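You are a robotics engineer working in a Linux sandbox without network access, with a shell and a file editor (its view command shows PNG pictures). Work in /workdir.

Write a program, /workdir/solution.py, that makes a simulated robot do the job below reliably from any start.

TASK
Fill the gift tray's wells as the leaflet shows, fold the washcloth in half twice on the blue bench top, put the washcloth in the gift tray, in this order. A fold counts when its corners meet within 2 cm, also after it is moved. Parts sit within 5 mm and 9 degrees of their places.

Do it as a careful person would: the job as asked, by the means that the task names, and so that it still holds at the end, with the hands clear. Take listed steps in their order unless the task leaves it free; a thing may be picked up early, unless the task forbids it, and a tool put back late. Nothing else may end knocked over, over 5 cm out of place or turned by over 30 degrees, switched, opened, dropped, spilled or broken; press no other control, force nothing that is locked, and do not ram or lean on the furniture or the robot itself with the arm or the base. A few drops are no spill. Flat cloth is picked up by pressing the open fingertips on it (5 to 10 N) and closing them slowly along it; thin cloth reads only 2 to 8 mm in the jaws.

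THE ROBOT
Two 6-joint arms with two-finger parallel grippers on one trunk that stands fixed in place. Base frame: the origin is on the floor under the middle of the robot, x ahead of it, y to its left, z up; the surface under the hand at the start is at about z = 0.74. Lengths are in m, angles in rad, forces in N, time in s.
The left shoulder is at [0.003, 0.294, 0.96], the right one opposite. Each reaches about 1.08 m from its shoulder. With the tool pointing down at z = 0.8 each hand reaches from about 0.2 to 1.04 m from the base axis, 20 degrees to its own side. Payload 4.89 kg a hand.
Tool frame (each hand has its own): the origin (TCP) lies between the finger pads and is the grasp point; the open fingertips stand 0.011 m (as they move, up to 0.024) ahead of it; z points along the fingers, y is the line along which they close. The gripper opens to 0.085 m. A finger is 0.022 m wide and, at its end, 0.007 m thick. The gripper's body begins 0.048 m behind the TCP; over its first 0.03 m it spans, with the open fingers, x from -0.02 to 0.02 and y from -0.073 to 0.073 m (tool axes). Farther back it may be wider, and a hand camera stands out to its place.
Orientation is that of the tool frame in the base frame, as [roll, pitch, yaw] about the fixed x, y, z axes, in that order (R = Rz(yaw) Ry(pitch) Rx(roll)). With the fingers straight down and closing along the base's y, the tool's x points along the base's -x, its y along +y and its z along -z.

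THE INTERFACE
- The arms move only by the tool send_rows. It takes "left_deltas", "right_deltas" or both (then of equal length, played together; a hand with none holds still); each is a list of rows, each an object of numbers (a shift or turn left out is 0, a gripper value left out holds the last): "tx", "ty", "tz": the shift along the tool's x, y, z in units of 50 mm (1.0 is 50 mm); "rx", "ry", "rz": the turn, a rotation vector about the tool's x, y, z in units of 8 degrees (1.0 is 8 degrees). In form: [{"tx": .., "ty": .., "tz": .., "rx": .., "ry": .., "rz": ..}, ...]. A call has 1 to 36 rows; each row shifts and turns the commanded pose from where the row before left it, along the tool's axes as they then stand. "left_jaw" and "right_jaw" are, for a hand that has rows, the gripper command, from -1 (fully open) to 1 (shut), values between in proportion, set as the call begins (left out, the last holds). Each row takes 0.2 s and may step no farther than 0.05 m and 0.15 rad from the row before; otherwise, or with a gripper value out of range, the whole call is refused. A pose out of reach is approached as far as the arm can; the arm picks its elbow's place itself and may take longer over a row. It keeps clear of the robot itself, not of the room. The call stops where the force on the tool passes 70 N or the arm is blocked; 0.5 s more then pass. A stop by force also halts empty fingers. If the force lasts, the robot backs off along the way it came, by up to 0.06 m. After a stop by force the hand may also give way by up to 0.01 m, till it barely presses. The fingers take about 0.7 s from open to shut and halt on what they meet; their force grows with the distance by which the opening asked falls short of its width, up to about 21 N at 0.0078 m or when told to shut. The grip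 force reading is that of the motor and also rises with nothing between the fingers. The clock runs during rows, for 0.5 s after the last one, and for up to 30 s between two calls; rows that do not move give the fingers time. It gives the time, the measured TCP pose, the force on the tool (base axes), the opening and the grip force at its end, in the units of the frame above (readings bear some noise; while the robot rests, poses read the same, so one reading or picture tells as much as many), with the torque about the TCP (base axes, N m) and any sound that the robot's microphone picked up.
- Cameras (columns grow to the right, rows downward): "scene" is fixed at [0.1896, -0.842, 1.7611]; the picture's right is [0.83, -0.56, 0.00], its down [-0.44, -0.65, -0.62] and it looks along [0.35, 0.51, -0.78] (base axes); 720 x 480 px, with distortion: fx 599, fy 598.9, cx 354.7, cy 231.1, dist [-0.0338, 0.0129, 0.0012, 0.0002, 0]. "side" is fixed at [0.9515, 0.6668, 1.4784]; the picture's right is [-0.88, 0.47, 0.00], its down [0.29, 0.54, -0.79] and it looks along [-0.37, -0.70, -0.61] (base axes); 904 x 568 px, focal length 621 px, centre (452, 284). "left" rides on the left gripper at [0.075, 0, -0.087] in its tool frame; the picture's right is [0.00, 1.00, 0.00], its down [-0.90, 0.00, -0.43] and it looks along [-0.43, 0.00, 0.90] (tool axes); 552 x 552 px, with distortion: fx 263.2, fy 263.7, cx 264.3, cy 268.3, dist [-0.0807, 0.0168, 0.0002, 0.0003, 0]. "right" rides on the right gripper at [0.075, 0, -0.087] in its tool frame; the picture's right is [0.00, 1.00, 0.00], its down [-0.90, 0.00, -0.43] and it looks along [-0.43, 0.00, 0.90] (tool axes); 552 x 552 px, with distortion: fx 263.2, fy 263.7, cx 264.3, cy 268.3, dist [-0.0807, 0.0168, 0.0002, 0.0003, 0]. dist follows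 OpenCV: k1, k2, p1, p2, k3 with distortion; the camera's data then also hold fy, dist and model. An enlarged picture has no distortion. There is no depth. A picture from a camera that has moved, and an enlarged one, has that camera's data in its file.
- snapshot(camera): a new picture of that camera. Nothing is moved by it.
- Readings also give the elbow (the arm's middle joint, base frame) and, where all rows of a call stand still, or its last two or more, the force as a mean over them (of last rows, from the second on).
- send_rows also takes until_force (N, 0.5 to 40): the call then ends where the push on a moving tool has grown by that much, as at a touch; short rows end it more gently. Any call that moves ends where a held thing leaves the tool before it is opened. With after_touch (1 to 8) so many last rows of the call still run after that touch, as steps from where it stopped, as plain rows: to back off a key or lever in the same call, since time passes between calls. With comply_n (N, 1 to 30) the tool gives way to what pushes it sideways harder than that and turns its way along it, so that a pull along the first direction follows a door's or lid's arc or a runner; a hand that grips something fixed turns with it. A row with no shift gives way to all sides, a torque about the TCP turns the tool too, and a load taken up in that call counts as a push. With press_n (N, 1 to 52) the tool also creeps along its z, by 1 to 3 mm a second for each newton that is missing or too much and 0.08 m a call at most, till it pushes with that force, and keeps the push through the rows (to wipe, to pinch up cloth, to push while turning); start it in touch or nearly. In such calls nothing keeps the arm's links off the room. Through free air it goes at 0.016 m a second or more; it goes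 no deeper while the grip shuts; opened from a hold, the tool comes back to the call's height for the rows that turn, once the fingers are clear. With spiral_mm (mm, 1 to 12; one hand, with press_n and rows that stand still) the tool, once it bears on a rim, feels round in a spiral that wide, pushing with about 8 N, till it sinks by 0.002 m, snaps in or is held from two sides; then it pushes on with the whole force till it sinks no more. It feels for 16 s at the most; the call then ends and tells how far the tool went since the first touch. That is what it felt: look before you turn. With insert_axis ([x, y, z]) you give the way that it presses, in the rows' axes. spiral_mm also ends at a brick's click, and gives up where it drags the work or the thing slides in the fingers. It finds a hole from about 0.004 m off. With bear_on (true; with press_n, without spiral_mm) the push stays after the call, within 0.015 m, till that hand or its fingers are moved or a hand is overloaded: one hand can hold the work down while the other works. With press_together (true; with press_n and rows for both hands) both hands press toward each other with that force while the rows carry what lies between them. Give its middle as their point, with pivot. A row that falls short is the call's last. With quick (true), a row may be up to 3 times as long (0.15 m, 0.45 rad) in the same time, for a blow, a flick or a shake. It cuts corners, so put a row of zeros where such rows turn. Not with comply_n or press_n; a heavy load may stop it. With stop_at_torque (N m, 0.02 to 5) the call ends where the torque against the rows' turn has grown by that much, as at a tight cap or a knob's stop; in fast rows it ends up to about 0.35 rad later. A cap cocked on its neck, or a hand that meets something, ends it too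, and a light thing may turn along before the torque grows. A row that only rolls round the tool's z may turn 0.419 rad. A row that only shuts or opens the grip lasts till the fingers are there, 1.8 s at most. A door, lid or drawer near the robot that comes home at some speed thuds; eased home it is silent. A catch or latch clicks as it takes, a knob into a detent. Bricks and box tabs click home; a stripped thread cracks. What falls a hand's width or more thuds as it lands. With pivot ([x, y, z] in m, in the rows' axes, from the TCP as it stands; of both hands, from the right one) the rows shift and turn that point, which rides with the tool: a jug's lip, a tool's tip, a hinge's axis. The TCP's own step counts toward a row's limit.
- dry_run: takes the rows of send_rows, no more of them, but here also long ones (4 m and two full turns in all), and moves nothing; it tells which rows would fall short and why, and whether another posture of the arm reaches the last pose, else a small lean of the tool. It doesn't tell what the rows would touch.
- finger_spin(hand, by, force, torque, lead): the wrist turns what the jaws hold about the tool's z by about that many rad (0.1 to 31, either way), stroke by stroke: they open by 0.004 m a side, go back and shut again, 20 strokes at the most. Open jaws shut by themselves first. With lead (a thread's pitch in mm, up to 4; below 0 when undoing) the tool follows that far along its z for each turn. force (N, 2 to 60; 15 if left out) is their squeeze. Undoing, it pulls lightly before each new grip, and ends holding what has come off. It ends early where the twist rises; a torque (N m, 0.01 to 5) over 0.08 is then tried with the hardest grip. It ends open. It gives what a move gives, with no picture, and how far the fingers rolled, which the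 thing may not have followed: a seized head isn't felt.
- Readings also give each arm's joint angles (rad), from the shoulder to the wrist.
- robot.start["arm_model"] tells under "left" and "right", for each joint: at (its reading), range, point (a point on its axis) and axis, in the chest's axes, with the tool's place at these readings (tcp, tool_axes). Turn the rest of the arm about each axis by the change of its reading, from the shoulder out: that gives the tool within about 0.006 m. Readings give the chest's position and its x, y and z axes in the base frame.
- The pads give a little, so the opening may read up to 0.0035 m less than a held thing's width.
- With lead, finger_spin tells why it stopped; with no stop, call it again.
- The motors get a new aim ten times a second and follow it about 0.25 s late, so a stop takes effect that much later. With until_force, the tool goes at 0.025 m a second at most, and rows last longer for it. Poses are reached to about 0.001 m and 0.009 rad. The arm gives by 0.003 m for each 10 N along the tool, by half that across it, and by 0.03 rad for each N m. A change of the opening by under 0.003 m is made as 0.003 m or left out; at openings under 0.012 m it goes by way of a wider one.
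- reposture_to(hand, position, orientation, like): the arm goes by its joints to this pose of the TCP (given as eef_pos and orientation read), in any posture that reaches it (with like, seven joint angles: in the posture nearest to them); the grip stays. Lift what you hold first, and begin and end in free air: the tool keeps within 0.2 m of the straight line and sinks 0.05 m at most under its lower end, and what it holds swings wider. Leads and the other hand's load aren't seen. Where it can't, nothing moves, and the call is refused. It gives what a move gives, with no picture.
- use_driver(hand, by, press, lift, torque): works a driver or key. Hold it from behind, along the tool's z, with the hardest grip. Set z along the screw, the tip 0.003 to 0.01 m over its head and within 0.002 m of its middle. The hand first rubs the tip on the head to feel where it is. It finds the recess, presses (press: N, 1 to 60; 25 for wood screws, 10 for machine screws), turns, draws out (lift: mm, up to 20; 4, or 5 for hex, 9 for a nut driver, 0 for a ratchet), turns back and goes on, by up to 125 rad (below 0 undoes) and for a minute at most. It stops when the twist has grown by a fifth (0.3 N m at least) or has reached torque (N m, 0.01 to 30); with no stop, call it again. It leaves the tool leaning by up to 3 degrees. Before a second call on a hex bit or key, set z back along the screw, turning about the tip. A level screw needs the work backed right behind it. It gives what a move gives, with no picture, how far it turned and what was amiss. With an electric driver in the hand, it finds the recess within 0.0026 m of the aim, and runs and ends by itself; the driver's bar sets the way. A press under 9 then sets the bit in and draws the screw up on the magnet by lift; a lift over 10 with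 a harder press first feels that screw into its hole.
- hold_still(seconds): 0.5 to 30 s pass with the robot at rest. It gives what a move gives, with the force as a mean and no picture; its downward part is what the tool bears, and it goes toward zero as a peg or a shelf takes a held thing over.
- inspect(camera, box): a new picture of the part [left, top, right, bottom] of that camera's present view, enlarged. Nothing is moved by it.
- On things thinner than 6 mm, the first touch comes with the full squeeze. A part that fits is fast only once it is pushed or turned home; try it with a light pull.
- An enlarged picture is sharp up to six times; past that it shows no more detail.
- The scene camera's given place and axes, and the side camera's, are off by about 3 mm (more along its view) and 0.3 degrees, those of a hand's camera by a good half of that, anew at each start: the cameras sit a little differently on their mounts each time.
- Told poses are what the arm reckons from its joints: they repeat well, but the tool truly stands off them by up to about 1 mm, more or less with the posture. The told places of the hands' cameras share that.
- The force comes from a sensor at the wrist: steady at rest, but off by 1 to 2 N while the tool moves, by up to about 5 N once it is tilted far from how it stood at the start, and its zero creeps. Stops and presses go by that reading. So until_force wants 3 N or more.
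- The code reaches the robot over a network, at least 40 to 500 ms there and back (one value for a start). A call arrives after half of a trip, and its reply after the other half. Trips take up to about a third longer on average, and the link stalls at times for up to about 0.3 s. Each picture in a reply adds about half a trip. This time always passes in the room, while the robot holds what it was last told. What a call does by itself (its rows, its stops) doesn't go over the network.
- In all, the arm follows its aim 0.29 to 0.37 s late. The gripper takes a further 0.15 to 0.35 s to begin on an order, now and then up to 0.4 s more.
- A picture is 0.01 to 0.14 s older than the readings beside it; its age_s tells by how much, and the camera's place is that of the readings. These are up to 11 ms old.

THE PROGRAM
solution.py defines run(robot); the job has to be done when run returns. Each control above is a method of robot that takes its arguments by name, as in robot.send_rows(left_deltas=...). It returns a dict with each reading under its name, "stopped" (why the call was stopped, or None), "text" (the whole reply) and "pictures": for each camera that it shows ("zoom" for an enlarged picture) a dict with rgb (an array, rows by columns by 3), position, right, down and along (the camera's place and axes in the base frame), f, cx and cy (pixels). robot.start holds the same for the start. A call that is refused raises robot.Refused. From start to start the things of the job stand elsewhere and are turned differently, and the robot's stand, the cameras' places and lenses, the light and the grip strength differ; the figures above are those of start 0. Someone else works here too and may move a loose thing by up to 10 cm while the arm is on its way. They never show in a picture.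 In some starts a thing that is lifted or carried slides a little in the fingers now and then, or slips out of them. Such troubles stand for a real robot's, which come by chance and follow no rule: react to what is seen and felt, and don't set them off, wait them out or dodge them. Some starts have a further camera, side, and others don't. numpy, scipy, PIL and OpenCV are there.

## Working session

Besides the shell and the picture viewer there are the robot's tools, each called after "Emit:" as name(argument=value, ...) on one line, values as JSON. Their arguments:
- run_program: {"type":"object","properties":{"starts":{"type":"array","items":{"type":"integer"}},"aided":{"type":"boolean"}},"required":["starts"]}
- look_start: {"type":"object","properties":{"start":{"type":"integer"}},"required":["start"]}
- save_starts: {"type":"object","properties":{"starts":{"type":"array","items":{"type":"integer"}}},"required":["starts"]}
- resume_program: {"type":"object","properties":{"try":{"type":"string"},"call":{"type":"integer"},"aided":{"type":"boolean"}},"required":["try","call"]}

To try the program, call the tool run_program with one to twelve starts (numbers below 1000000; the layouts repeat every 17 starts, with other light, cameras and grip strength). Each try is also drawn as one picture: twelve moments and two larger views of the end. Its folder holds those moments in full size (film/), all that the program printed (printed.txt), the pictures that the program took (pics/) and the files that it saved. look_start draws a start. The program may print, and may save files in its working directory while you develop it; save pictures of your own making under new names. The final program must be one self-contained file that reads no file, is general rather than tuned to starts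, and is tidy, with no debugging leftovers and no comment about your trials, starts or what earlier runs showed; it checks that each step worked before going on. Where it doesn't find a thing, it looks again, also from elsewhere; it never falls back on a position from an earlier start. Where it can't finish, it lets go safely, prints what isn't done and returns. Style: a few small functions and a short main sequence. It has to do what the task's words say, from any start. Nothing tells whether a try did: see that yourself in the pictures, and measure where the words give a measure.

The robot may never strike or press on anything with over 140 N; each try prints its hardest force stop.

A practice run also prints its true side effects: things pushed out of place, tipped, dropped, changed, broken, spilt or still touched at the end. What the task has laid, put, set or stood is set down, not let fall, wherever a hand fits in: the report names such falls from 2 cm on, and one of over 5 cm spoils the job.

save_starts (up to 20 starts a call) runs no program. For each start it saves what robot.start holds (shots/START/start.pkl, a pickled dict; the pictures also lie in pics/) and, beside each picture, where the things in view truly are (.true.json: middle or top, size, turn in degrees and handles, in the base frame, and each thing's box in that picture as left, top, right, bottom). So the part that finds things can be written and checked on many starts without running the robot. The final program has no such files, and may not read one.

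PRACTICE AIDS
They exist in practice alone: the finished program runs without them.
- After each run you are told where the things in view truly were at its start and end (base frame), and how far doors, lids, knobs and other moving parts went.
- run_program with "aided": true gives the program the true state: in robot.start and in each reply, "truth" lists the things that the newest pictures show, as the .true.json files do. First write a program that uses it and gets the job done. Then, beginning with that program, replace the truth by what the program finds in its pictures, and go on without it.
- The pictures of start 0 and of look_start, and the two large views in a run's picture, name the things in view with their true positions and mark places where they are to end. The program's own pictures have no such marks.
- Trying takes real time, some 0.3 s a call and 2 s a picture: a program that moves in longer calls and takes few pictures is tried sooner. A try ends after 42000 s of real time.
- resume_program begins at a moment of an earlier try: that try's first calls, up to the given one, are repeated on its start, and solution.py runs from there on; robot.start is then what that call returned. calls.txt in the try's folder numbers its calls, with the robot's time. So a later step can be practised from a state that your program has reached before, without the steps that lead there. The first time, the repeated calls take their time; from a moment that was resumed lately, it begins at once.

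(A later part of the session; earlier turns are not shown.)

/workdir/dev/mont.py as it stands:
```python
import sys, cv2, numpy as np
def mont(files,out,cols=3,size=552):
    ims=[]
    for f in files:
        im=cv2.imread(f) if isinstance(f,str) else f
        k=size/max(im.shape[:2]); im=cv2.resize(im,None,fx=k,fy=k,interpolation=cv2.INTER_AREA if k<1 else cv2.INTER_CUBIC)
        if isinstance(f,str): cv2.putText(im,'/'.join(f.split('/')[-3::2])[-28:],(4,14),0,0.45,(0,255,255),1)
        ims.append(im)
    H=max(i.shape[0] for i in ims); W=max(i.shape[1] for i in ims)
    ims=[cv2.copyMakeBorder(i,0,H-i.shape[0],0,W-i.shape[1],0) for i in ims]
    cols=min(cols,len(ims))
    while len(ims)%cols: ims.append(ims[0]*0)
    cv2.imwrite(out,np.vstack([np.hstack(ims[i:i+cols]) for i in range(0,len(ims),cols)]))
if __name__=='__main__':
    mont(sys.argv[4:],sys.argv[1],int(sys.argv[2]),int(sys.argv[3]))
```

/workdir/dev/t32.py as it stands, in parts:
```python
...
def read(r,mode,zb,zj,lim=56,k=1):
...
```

View /tmp/zoom039_0.png

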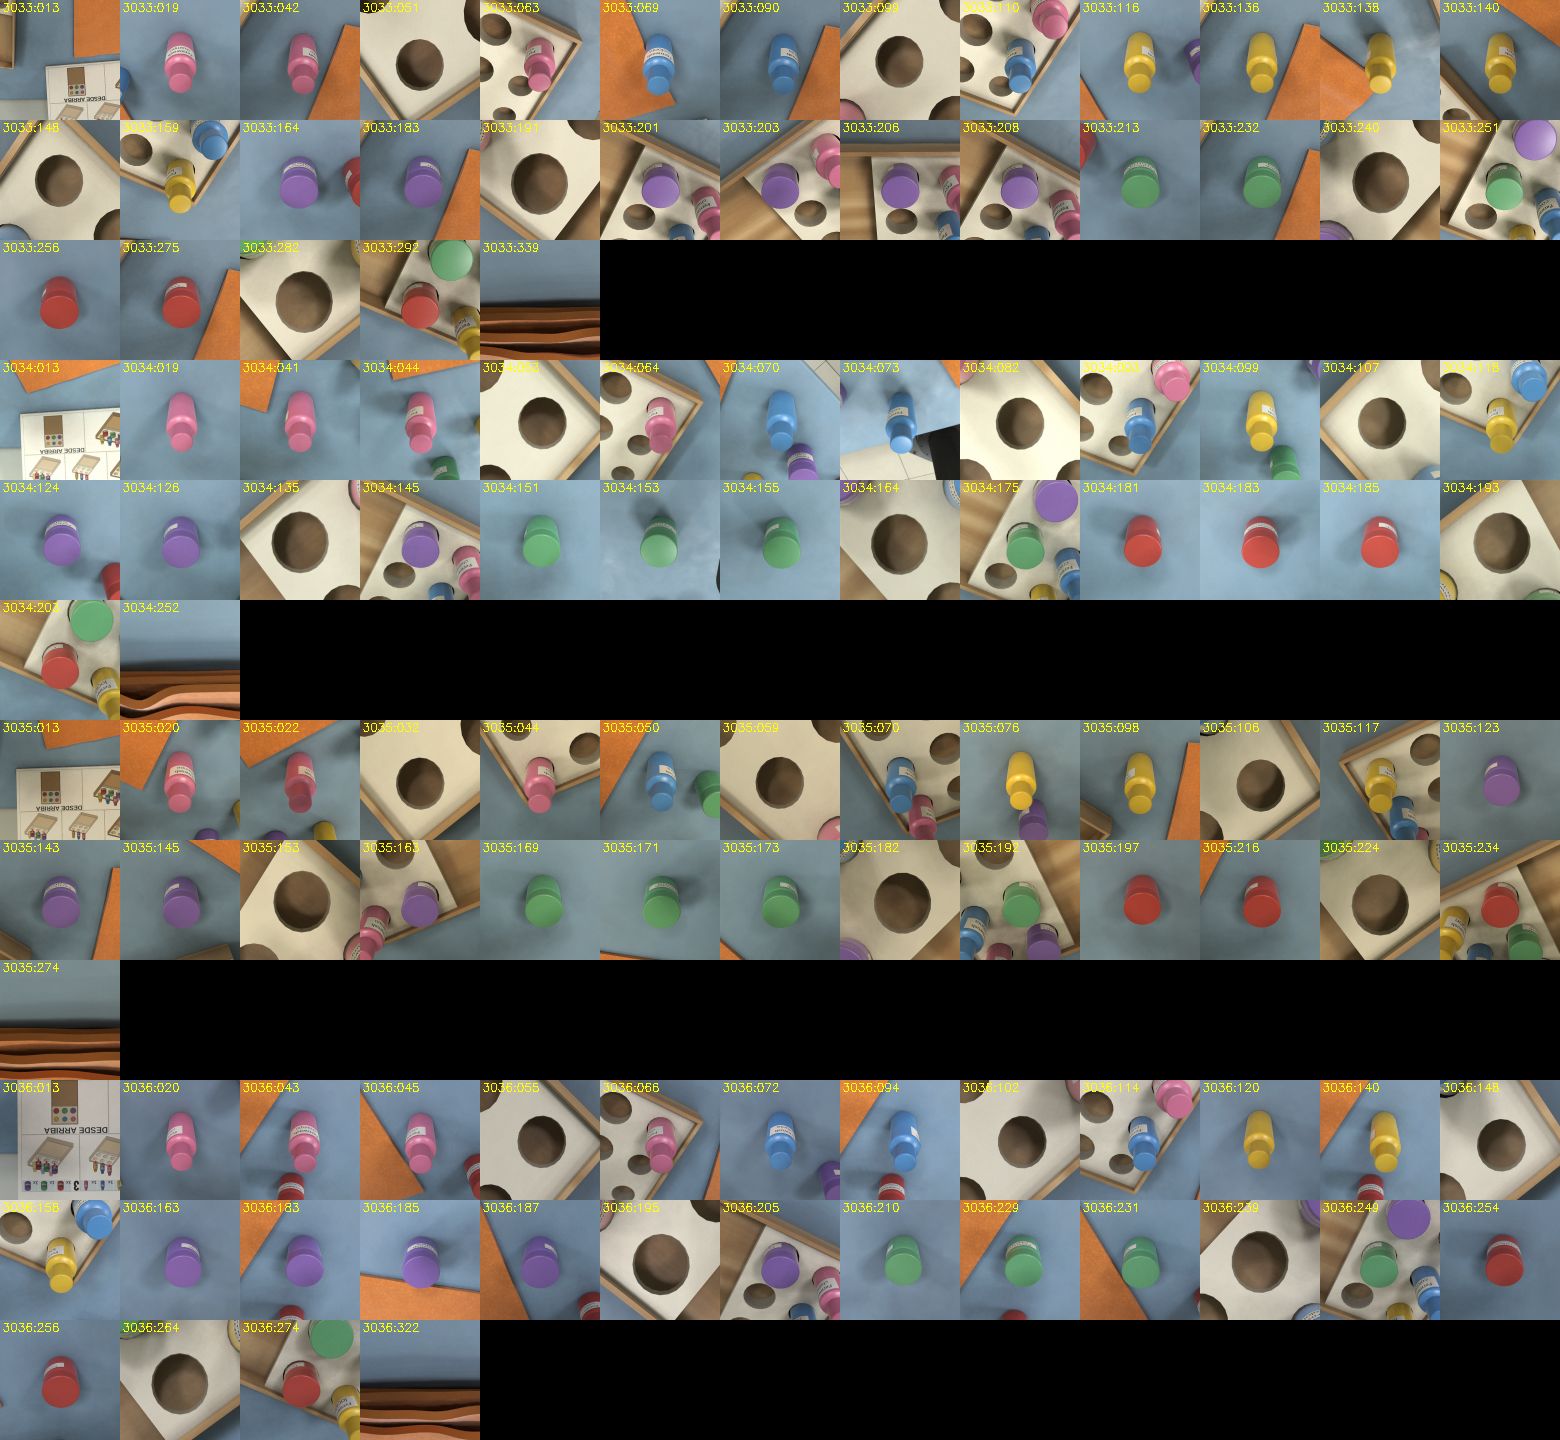

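View /tmp/zoom039_1.png

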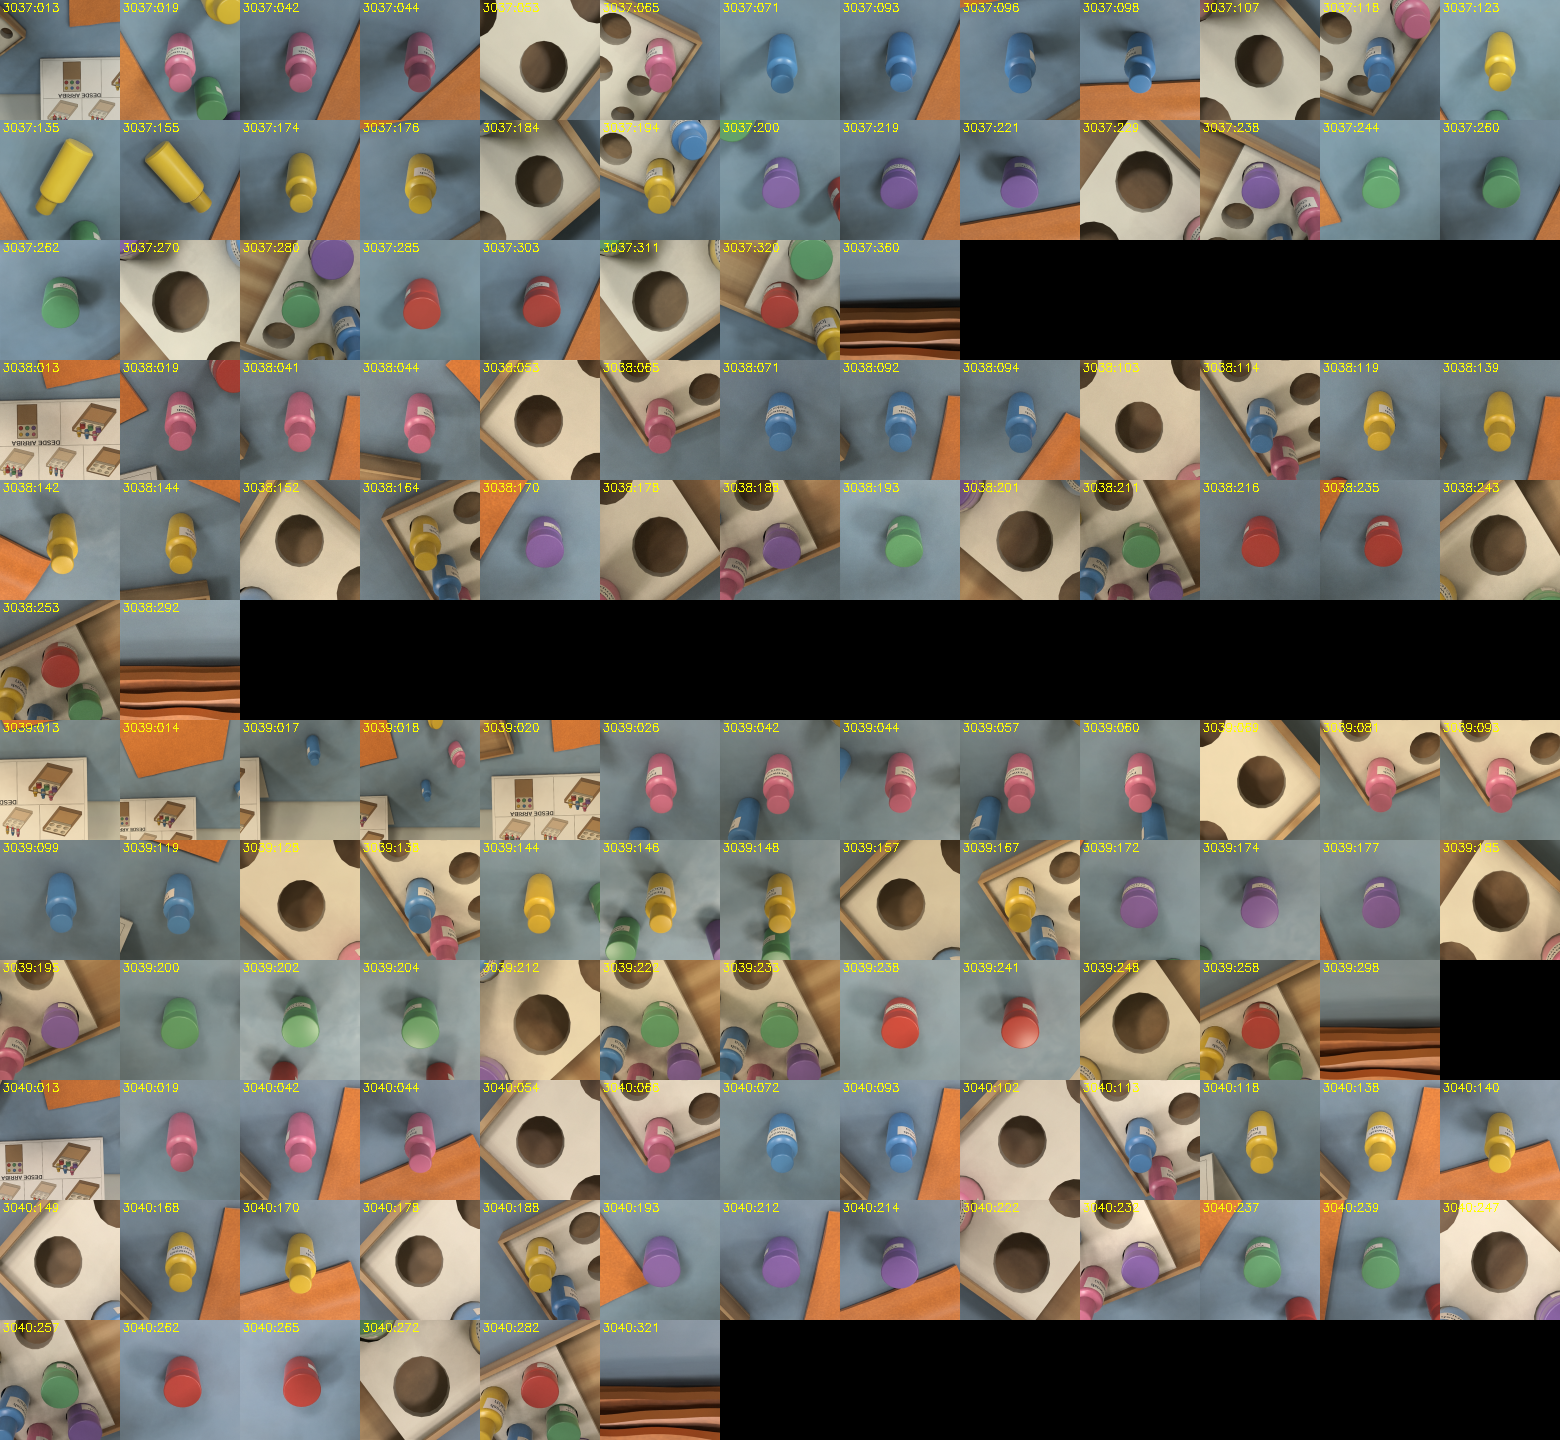

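View /tmp/zoom039_2.png

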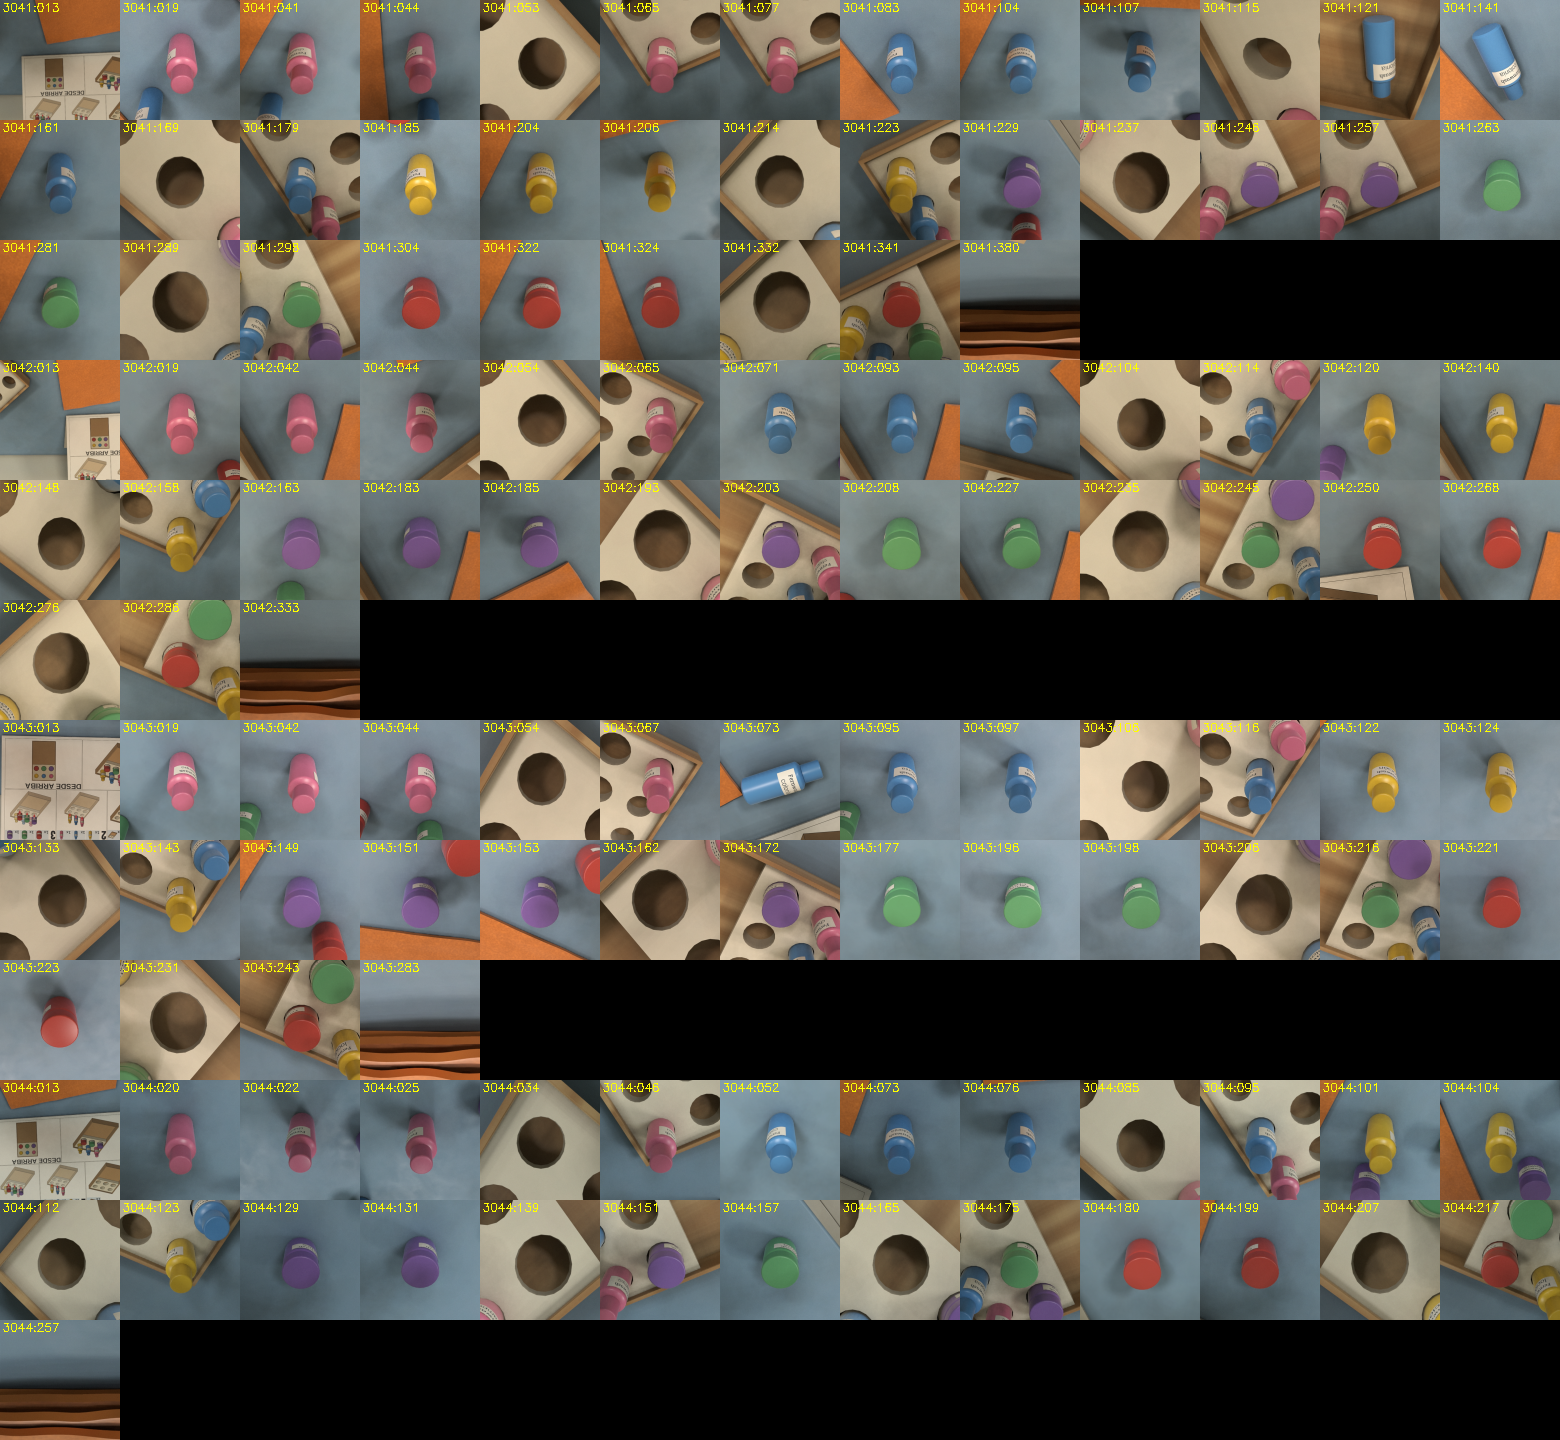

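```bash
cd /workdir && d=runs/039_start3043; ls $d/pics | grep png | head -32 | tr '\n' ' '; echo; sed -n 12,64p $d/calls.txt | tr '\n' ';'; ls $d/film; python3 dev/mont.py /tmp/m43.png 3 552 $d/pics/000_scene.png $(ls $d/pics/*left.png | sed -n 2,5p) $d/pics/019_zoom.png;  d=runs/039_start3039; python3 dev/mont.py /tmp/m39.png 3 552 $(ls $d/pics/*left.png | sed -n 2,7p); sed -n 12,64p $d/calls.txt | tr '\n' ';'
```

```text
000_left.png 000_right.png 000_scene.png 000_side.png 002_left.png 003_right.png 006_right.png 008_right.png 011_right.png 013_zoom.png 016_left.png 017_right.png 019_zoom.png 038_left.png 039_right.png 042_zoom.png 044_zoom.png 054_zoom.png 067_zoom.png 069_left.png 070_right.png 073_zoom.png 091_left.png 092_right.png 095_zoom.png 097_zoom.png 106_zoom.png 116_zoom.png 118_left.png 119_right.png 122_zoom.png 124_zoom.png 
12 20.4 s send_rows;13 20.5 s snapshot;14 20.7 s snapshot;15 23.6 s send_rows;16 23.7 s inspect;17 27.1 s send_rows;18 28.0 s send_rows;19 32.1 s send_rows;20 34.2 s send_rows;21 35.9 s send_rows;22 37.6 s send_rows;23 38.5 s send_rows;24 39.7 s send_rows;25 43.5 s send_rows;26 45.5 s send_rows;27 46.8 s send_rows;28 48.5 s send_rows;29 50.6 s send_rows;30 50.7 s snapshot;31 50.9 s snapshot;32 55.4 s send_rows;33 55.5 s inspect;34 57.7 s send_rows;35 57.8 s inspect;36 62.6 s send_rows;37 63.6 s send_rows;38 67.7 s send_rows;39 69.6 s send_rows;40 71.1 s send_rows;41 76.8 s send_rows;42 76.9 s inspect;43 78.3 s send_rows;44 79.4 s send_rows;45 82.2 s send_rows;46 84.2 s send_rows;47 88.0 s send_rows;48 89.3 s send_rows;49 90.8 s send_rows;50 92.4 s send_rows;51 95.3 s send_rows;52 95.4 s inspect;53 98.0 s send_rows;54 98.1 s snapshot;55 98.2 s snapshot;56 102.3 s send_rows;57 102.3 s inspect;58 109.8 s send_rows;59 110.7 s send_rows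;60 115.9 s send_rows;61 117.6 s send_rows;62 119.3 s send_rows;63 124.1 s send_rows;64 125.0 s send_rows;00_0s.png
01_27s.png
02_49s.png
03_77s.png
04_102s.png
05_132s.png
06_172s.png
07_220s.png
08_272s.png
09_342s.png
10_427s.png
11_527s.png
12 18.7 s inspect;13 20.7 s send_rows;14 20.9 s inspect;15 21.2 s inspect;16 24.1 s send_rows;17 24.2 s inspect;18 26.8 s send_rows;19 27.0 s snapshot;20 27.2 s snapshot;21 30.4 s send_rows;22 30.5 s inspect;23 34.0 s send_rows;24 35.1 s send_rows;25 39.3 s send_rows;26 41.2 s send_rows;27 43.0 s send_rows;28 44.9 s send_rows;29 45.9 s send_rows;30 48.5 s send_rows;31 48.7 s snapshot;32 48.9 s snapshot;33 53.2 s send_rows;34 53.4 s inspect;35 55.9 s send_rows;36 56.1 s inspect;37 57.7 s send_rows;38 58.7 s send_rows;39 63.0 s send_rows;40 65.0 s send_rows;41 66.6 s send_rows;42 70.3 s send_rows;43 70.4 s snapshot;44 70.7 s snapshot;45 75.0 s send_rows;46 75.1 s inspect;47 77.5 s send_rows;48 77.6 s inspect;49 79.4 s send_rows;50 80.5 s send_rows;51 84.7 s send_rows;52 86.8 s send_rows;53 88.4 s send_rows;54 94.9 s send_rows;55 95.0 s inspect;56 96.7 s send_rows;57 97.9 s send_rows;58 100.8 s send_rows;59 105.0 s send_rows;60 106.5 s send_rows;61 108.2 s send_rows;62 110.0 s send_rows;63 114.0 s send_rows;64 114.2 s inspect;
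```

View /tmp/m43.png

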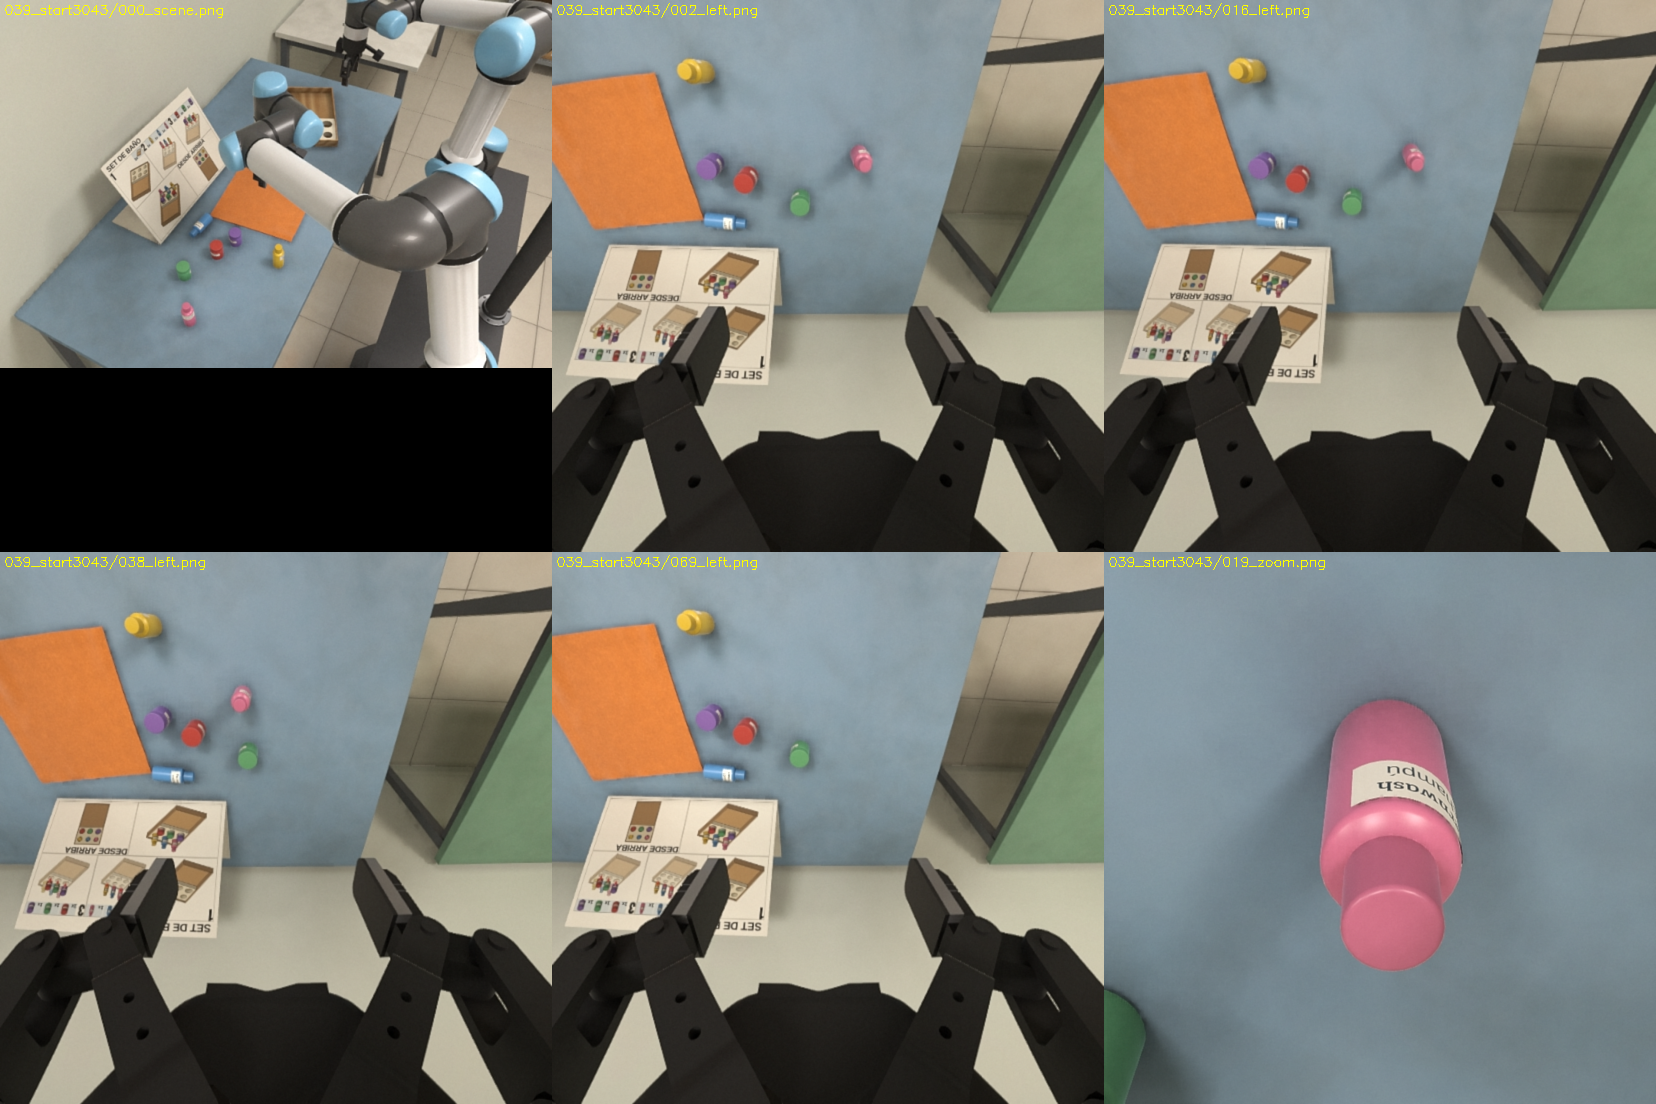

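View /tmp/m39.png

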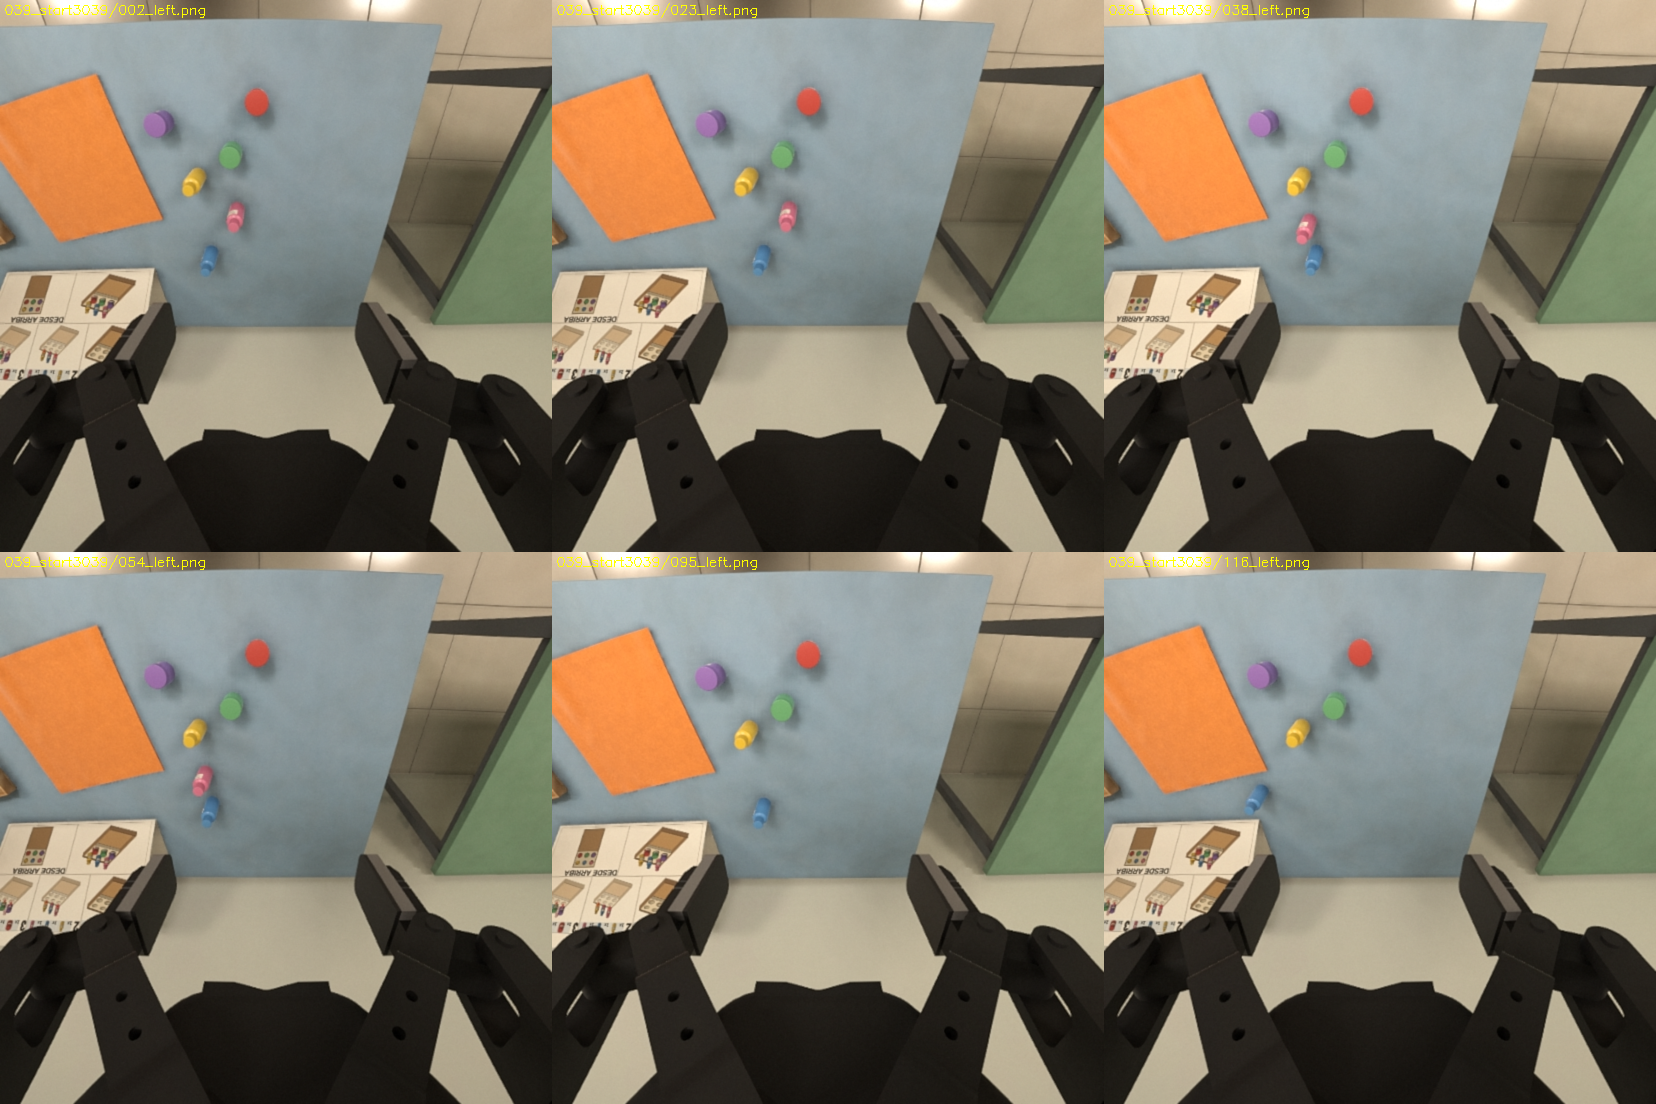

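```bash
cd /workdir && python3 - <<'E'
import glob,itertools
for d in sorted(glob.glob('runs/039_*')):
    names=[l.split()[3] for l in open(d+'/calls.txt') if len(l.split())>3]
    out=[]
    for k,g in itertools.groupby(names):
        n=len(list(g)); out.append(str(n) if k=='send_rows' else ('Z'*n if k=='inspect' else 'S'*n))
    print(d[-4:],' '.join(out))
E
python3 -c "import ast;ast.parse(open('solution.py').read())" && grep -n -E "open\(|imwrite|imread|truth|pickle" solution.py; for d in runs/039_*; do cmp $d/solution.py solution.py; done; echo checked
```

```text
3033 1 SS 1 S 1 S 1 S 1 Z 1 SS 1 Z 13 SS 1 Z 6 Z 8 Z 1 SS 1 Z 13 SS 1 Z 6 Z 8 Z 1 SS 1 Z 13 SS 1 Z 1 Z 1 Z 6 Z 8 Z 1 SS 1 Z 13 SS 1 Z 6 Z 8 Z 1 Z 1 Z 1 Z 1 SS 1 Z 13 SS 1 Z 6 Z 9 Z 1 SS 1 Z 13 SS 1 Z 6 Z 8 Z 1 SS 1 S 2 S 4 S 2 S 9 S 2 S 10 S 1 SS 1 Z 2 S 21 S 2
3034 1 SS 1 S 1 S 1 S 1 Z 1 SS 1 Z 13 SS 1 Z 1 Z 6 Z 8 Z 1 SS 1 Z 1 Z 6 Z 8 Z 1 SS 1 Z 6 Z 8 Z 1 SS 1 Z 1 Z 6 Z 8 Z 1 SS 1 Z 1 Z 1 Z 6 Z 9 Z 1 SS 1 Z 1 Z 1 Z 6 Z 8 Z 1 SS 1 S 2 S 4 S 2 S 9 S 2 S 10 S 1 SS 1 Z 2 S 21 S 2
3035 1 SS 1 S 1 S 1 S 1 Z 1 SS 1 Z 1 Z 6 Z 8 Z 1 SS 1 Z 6 Z 8 Z 1 SS 1 Z 13 SS 1 Z 6 Z 8 Z 1 SS 1 Z 13 SS 1 Z 1 Z 6 Z 8 Z 1 SS 1 Z 1 Z 1 Z 6 Z 8 Z 1 SS 1 Z 13 SS 1 Z 6 Z 8 Z 1 SS 1 S 2 S 9 S 2 S 10 S 1 SS 1 Z 2 S 21 S 2
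3036 1 SS 1 S 1 S 1 S 1 Z 1 SS 1 Z 13 SS 1 Z 1 Z 6 Z 8 Z 1 SS 1 Z 13 SS 1 Z 6 Z 9 Z 1 SS 1 Z 13 SS 1 Z 6 Z 8 Z 1 SS 1 Z 13 SS 1 Z 1 Z 1 Z 6 Z 8 Z 1 SS 1 Z 13 SS 1 Z 1 Z 6 Z 8 Z 1 SS 1 Z 1 Z 6 Z 8 Z 1 SS 1 S 2 S 4 S 2 S 9 S 2 S 10 S 1 SS 1 Z 2 S 21 S 2
3037 1 SS 1 S 1 S 1 S 1 Z 1 SS 1 Z 13 SS 1 Z 1 Z 6 Z 8 Z 1 SS 1 Z 13 SS 1 Z 1 Z 1 Z 6 Z 8 Z 1 SS 1 Z 6 SS 1 Z 13 SS 1 Z 13 SS 1 Z 1 Z 6 Z 8 Z 1 SS 1 Z 13 SS 1 Z 1 Z 6 Z 8 Z 1 SS 1 Z 11 SS 1 Z 1 Z 6 Z 8 Z 1 SS 1 Z 13 SS 1 Z 6 Z 8 Z 1 SS 1 S 2 S 9 S 2 S 10 S 1 SS 1 Z 2 S 21 S 2
3038 1 SS 1 S 1 S 1 S 1 Z 1 SS 1 Z 13 SS 1 Z 1 Z 6 Z 8 Z 1 SS 1 Z 13 SS 1 Z 1 Z 6 Z 8 Z 1 SS 1 Z 13 SS 1 Z 1 Z 1 Z 6 Z 9 Z 1 SS 1 Z 6 Z 8 Z 1 SS 1 Z 6 Z 8 Z 1 SS 1 Z 13 SS 1 Z 6 Z 8 Z 1 SS 1 S 2 S 9 S 2 S 10 S 1 SS 1 Z 2 S 21 S 2
3039 1 SS 1 S 1 S 1 S 1 ZZ 1 ZZ 1 Z 1 SS 1 Z 8 SS 1 Z 1 Z 6 SS 1 Z 1 Z 6 Z 8 Z 9 Z 1 SS 1 Z 13 SS 1 Z 6 Z 8 Z 1 SS 1 Z 1 Z 1 Z 6 Z 8 Z 1 SS 1 Z 1 Z 1 Z 6 Z 8 Z 1 SS 1 Z 1 Z 1 Z 6 Z 8 Z 9 Z 1 SS 1 Z 1 Z 6 Z 8 Z 1 SS 1 S 2 S 9 S 2 S 10 S 1 SS 1 Z 2 S 21 S 2
3040 1 SS 1 S 1 S 1 S 1 Z 1 SS 1 Z 13 SS 1 Z 1 Z 6 Z 8 Z 1 SS 1 Z 13 SS 1 Z 6 Z 8 Z 1 SS 1 Z 13 SS 1 Z 1 Z 6 Z 13 SS 1 Z 1 Z 6 Z 8 Z 1 SS 1 Z 13 SS 1 Z 1 Z 6 Z 8 Z 1 SS 1 Z 1 Z 6 Z 8 Z 1 SS 1 Z 1 Z 6 Z 8 Z 1 SS 1 S 2 S 9 S 2 S 10 S 1 SS 1 Z 2 S 21 S 2
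3041 1 SS 1 S 1 S 1 S 1 Z 1 SS 1 Z 13 SS 1 Z 1 Z 6 Z 8 Z 9 Z 1 SS 1 Z 13 SS 1 Z 1 Z 6 Z 1 SS 1 Z 13 SS 1 Z 13 SS 1 Z 6 Z 8 Z 1 SS 1 Z 13 SS 1 Z 1 Z 6 Z 8 Z 1 SS 1 Z 6 Z 8 Z 9 Z 1 SS 1 Z 13 SS 1 Z 6 Z 8 Z 1 SS 1 Z 13 SS 1 Z 1 Z 6 Z 8 Z 1 SS 1 S 2 S 9 S 2 S 10 S 1 SS 1 Z 2 S 21 S 2
3042 1 SS 1 S 1 S 1 S 1 Z 1 SS 1 Z 13 SS 1 Z 1 Z 6 Z 8 Z 1 SS 1 Z 13 SS 1 Z 1 Z 6 Z 8 Z 1 SS 1 Z 13 SS 1 Z 6 Z 8 Z 1 SS 1 Z 13 SS 1 Z 1 Z 6 Z 8 Z 1 SS 1 Z 13 SS 1 Z 6 Z 8 Z 1 SS 1 Z 13 SS 1 Z 6 Z 8 Z 1 SS 1 S 2 S 4 S 2 S 9 S 2 S 10 S 1 SS 1 Z 2 S 21 S 2
3043 1 SS 1 S 1 S 1 S 1 Z 1 SS 1 Z 13 SS 1 Z 1 Z 6 Z 9 Z 1 SS 1 Z 13 SS 1 Z 1 Z 6 Z 8 Z 1 SS 1 Z 1 Z 6 Z 8 Z 1 SS 1 Z 1 Z 1 Z 6 Z 8 Z 1 SS 1 Z 13 SS 1 Z 1 Z 6 Z 8 Z 1 SS 1 Z 1 Z 6 Z 9 Z 1 SS 1 S 2 S 9 S 2 S 10 S 1 SS 1 Z 2 S 21 S 2
3044 1 SS 1 S 1 S 1 S 1 Z 1 SS 1 Z 1 Z 1 Z 6 Z 8 Z 1 SS 1 Z 13 SS 1 Z 1 Z 6 Z 8 Z 1 SS 1 Z 1 Z 6 Z 8 Z 1 SS 1 Z 1 Z 6 Z 9 Z 1 SS 1 Z 6 Z 8 Z 1 SS 1 Z 13 SS 1 Z 6 Z 8 Z 1 SS 1 S 2 S 9 S 2 S 10 S 1 SS 1 Z 2 S 21 S 2
checked
```

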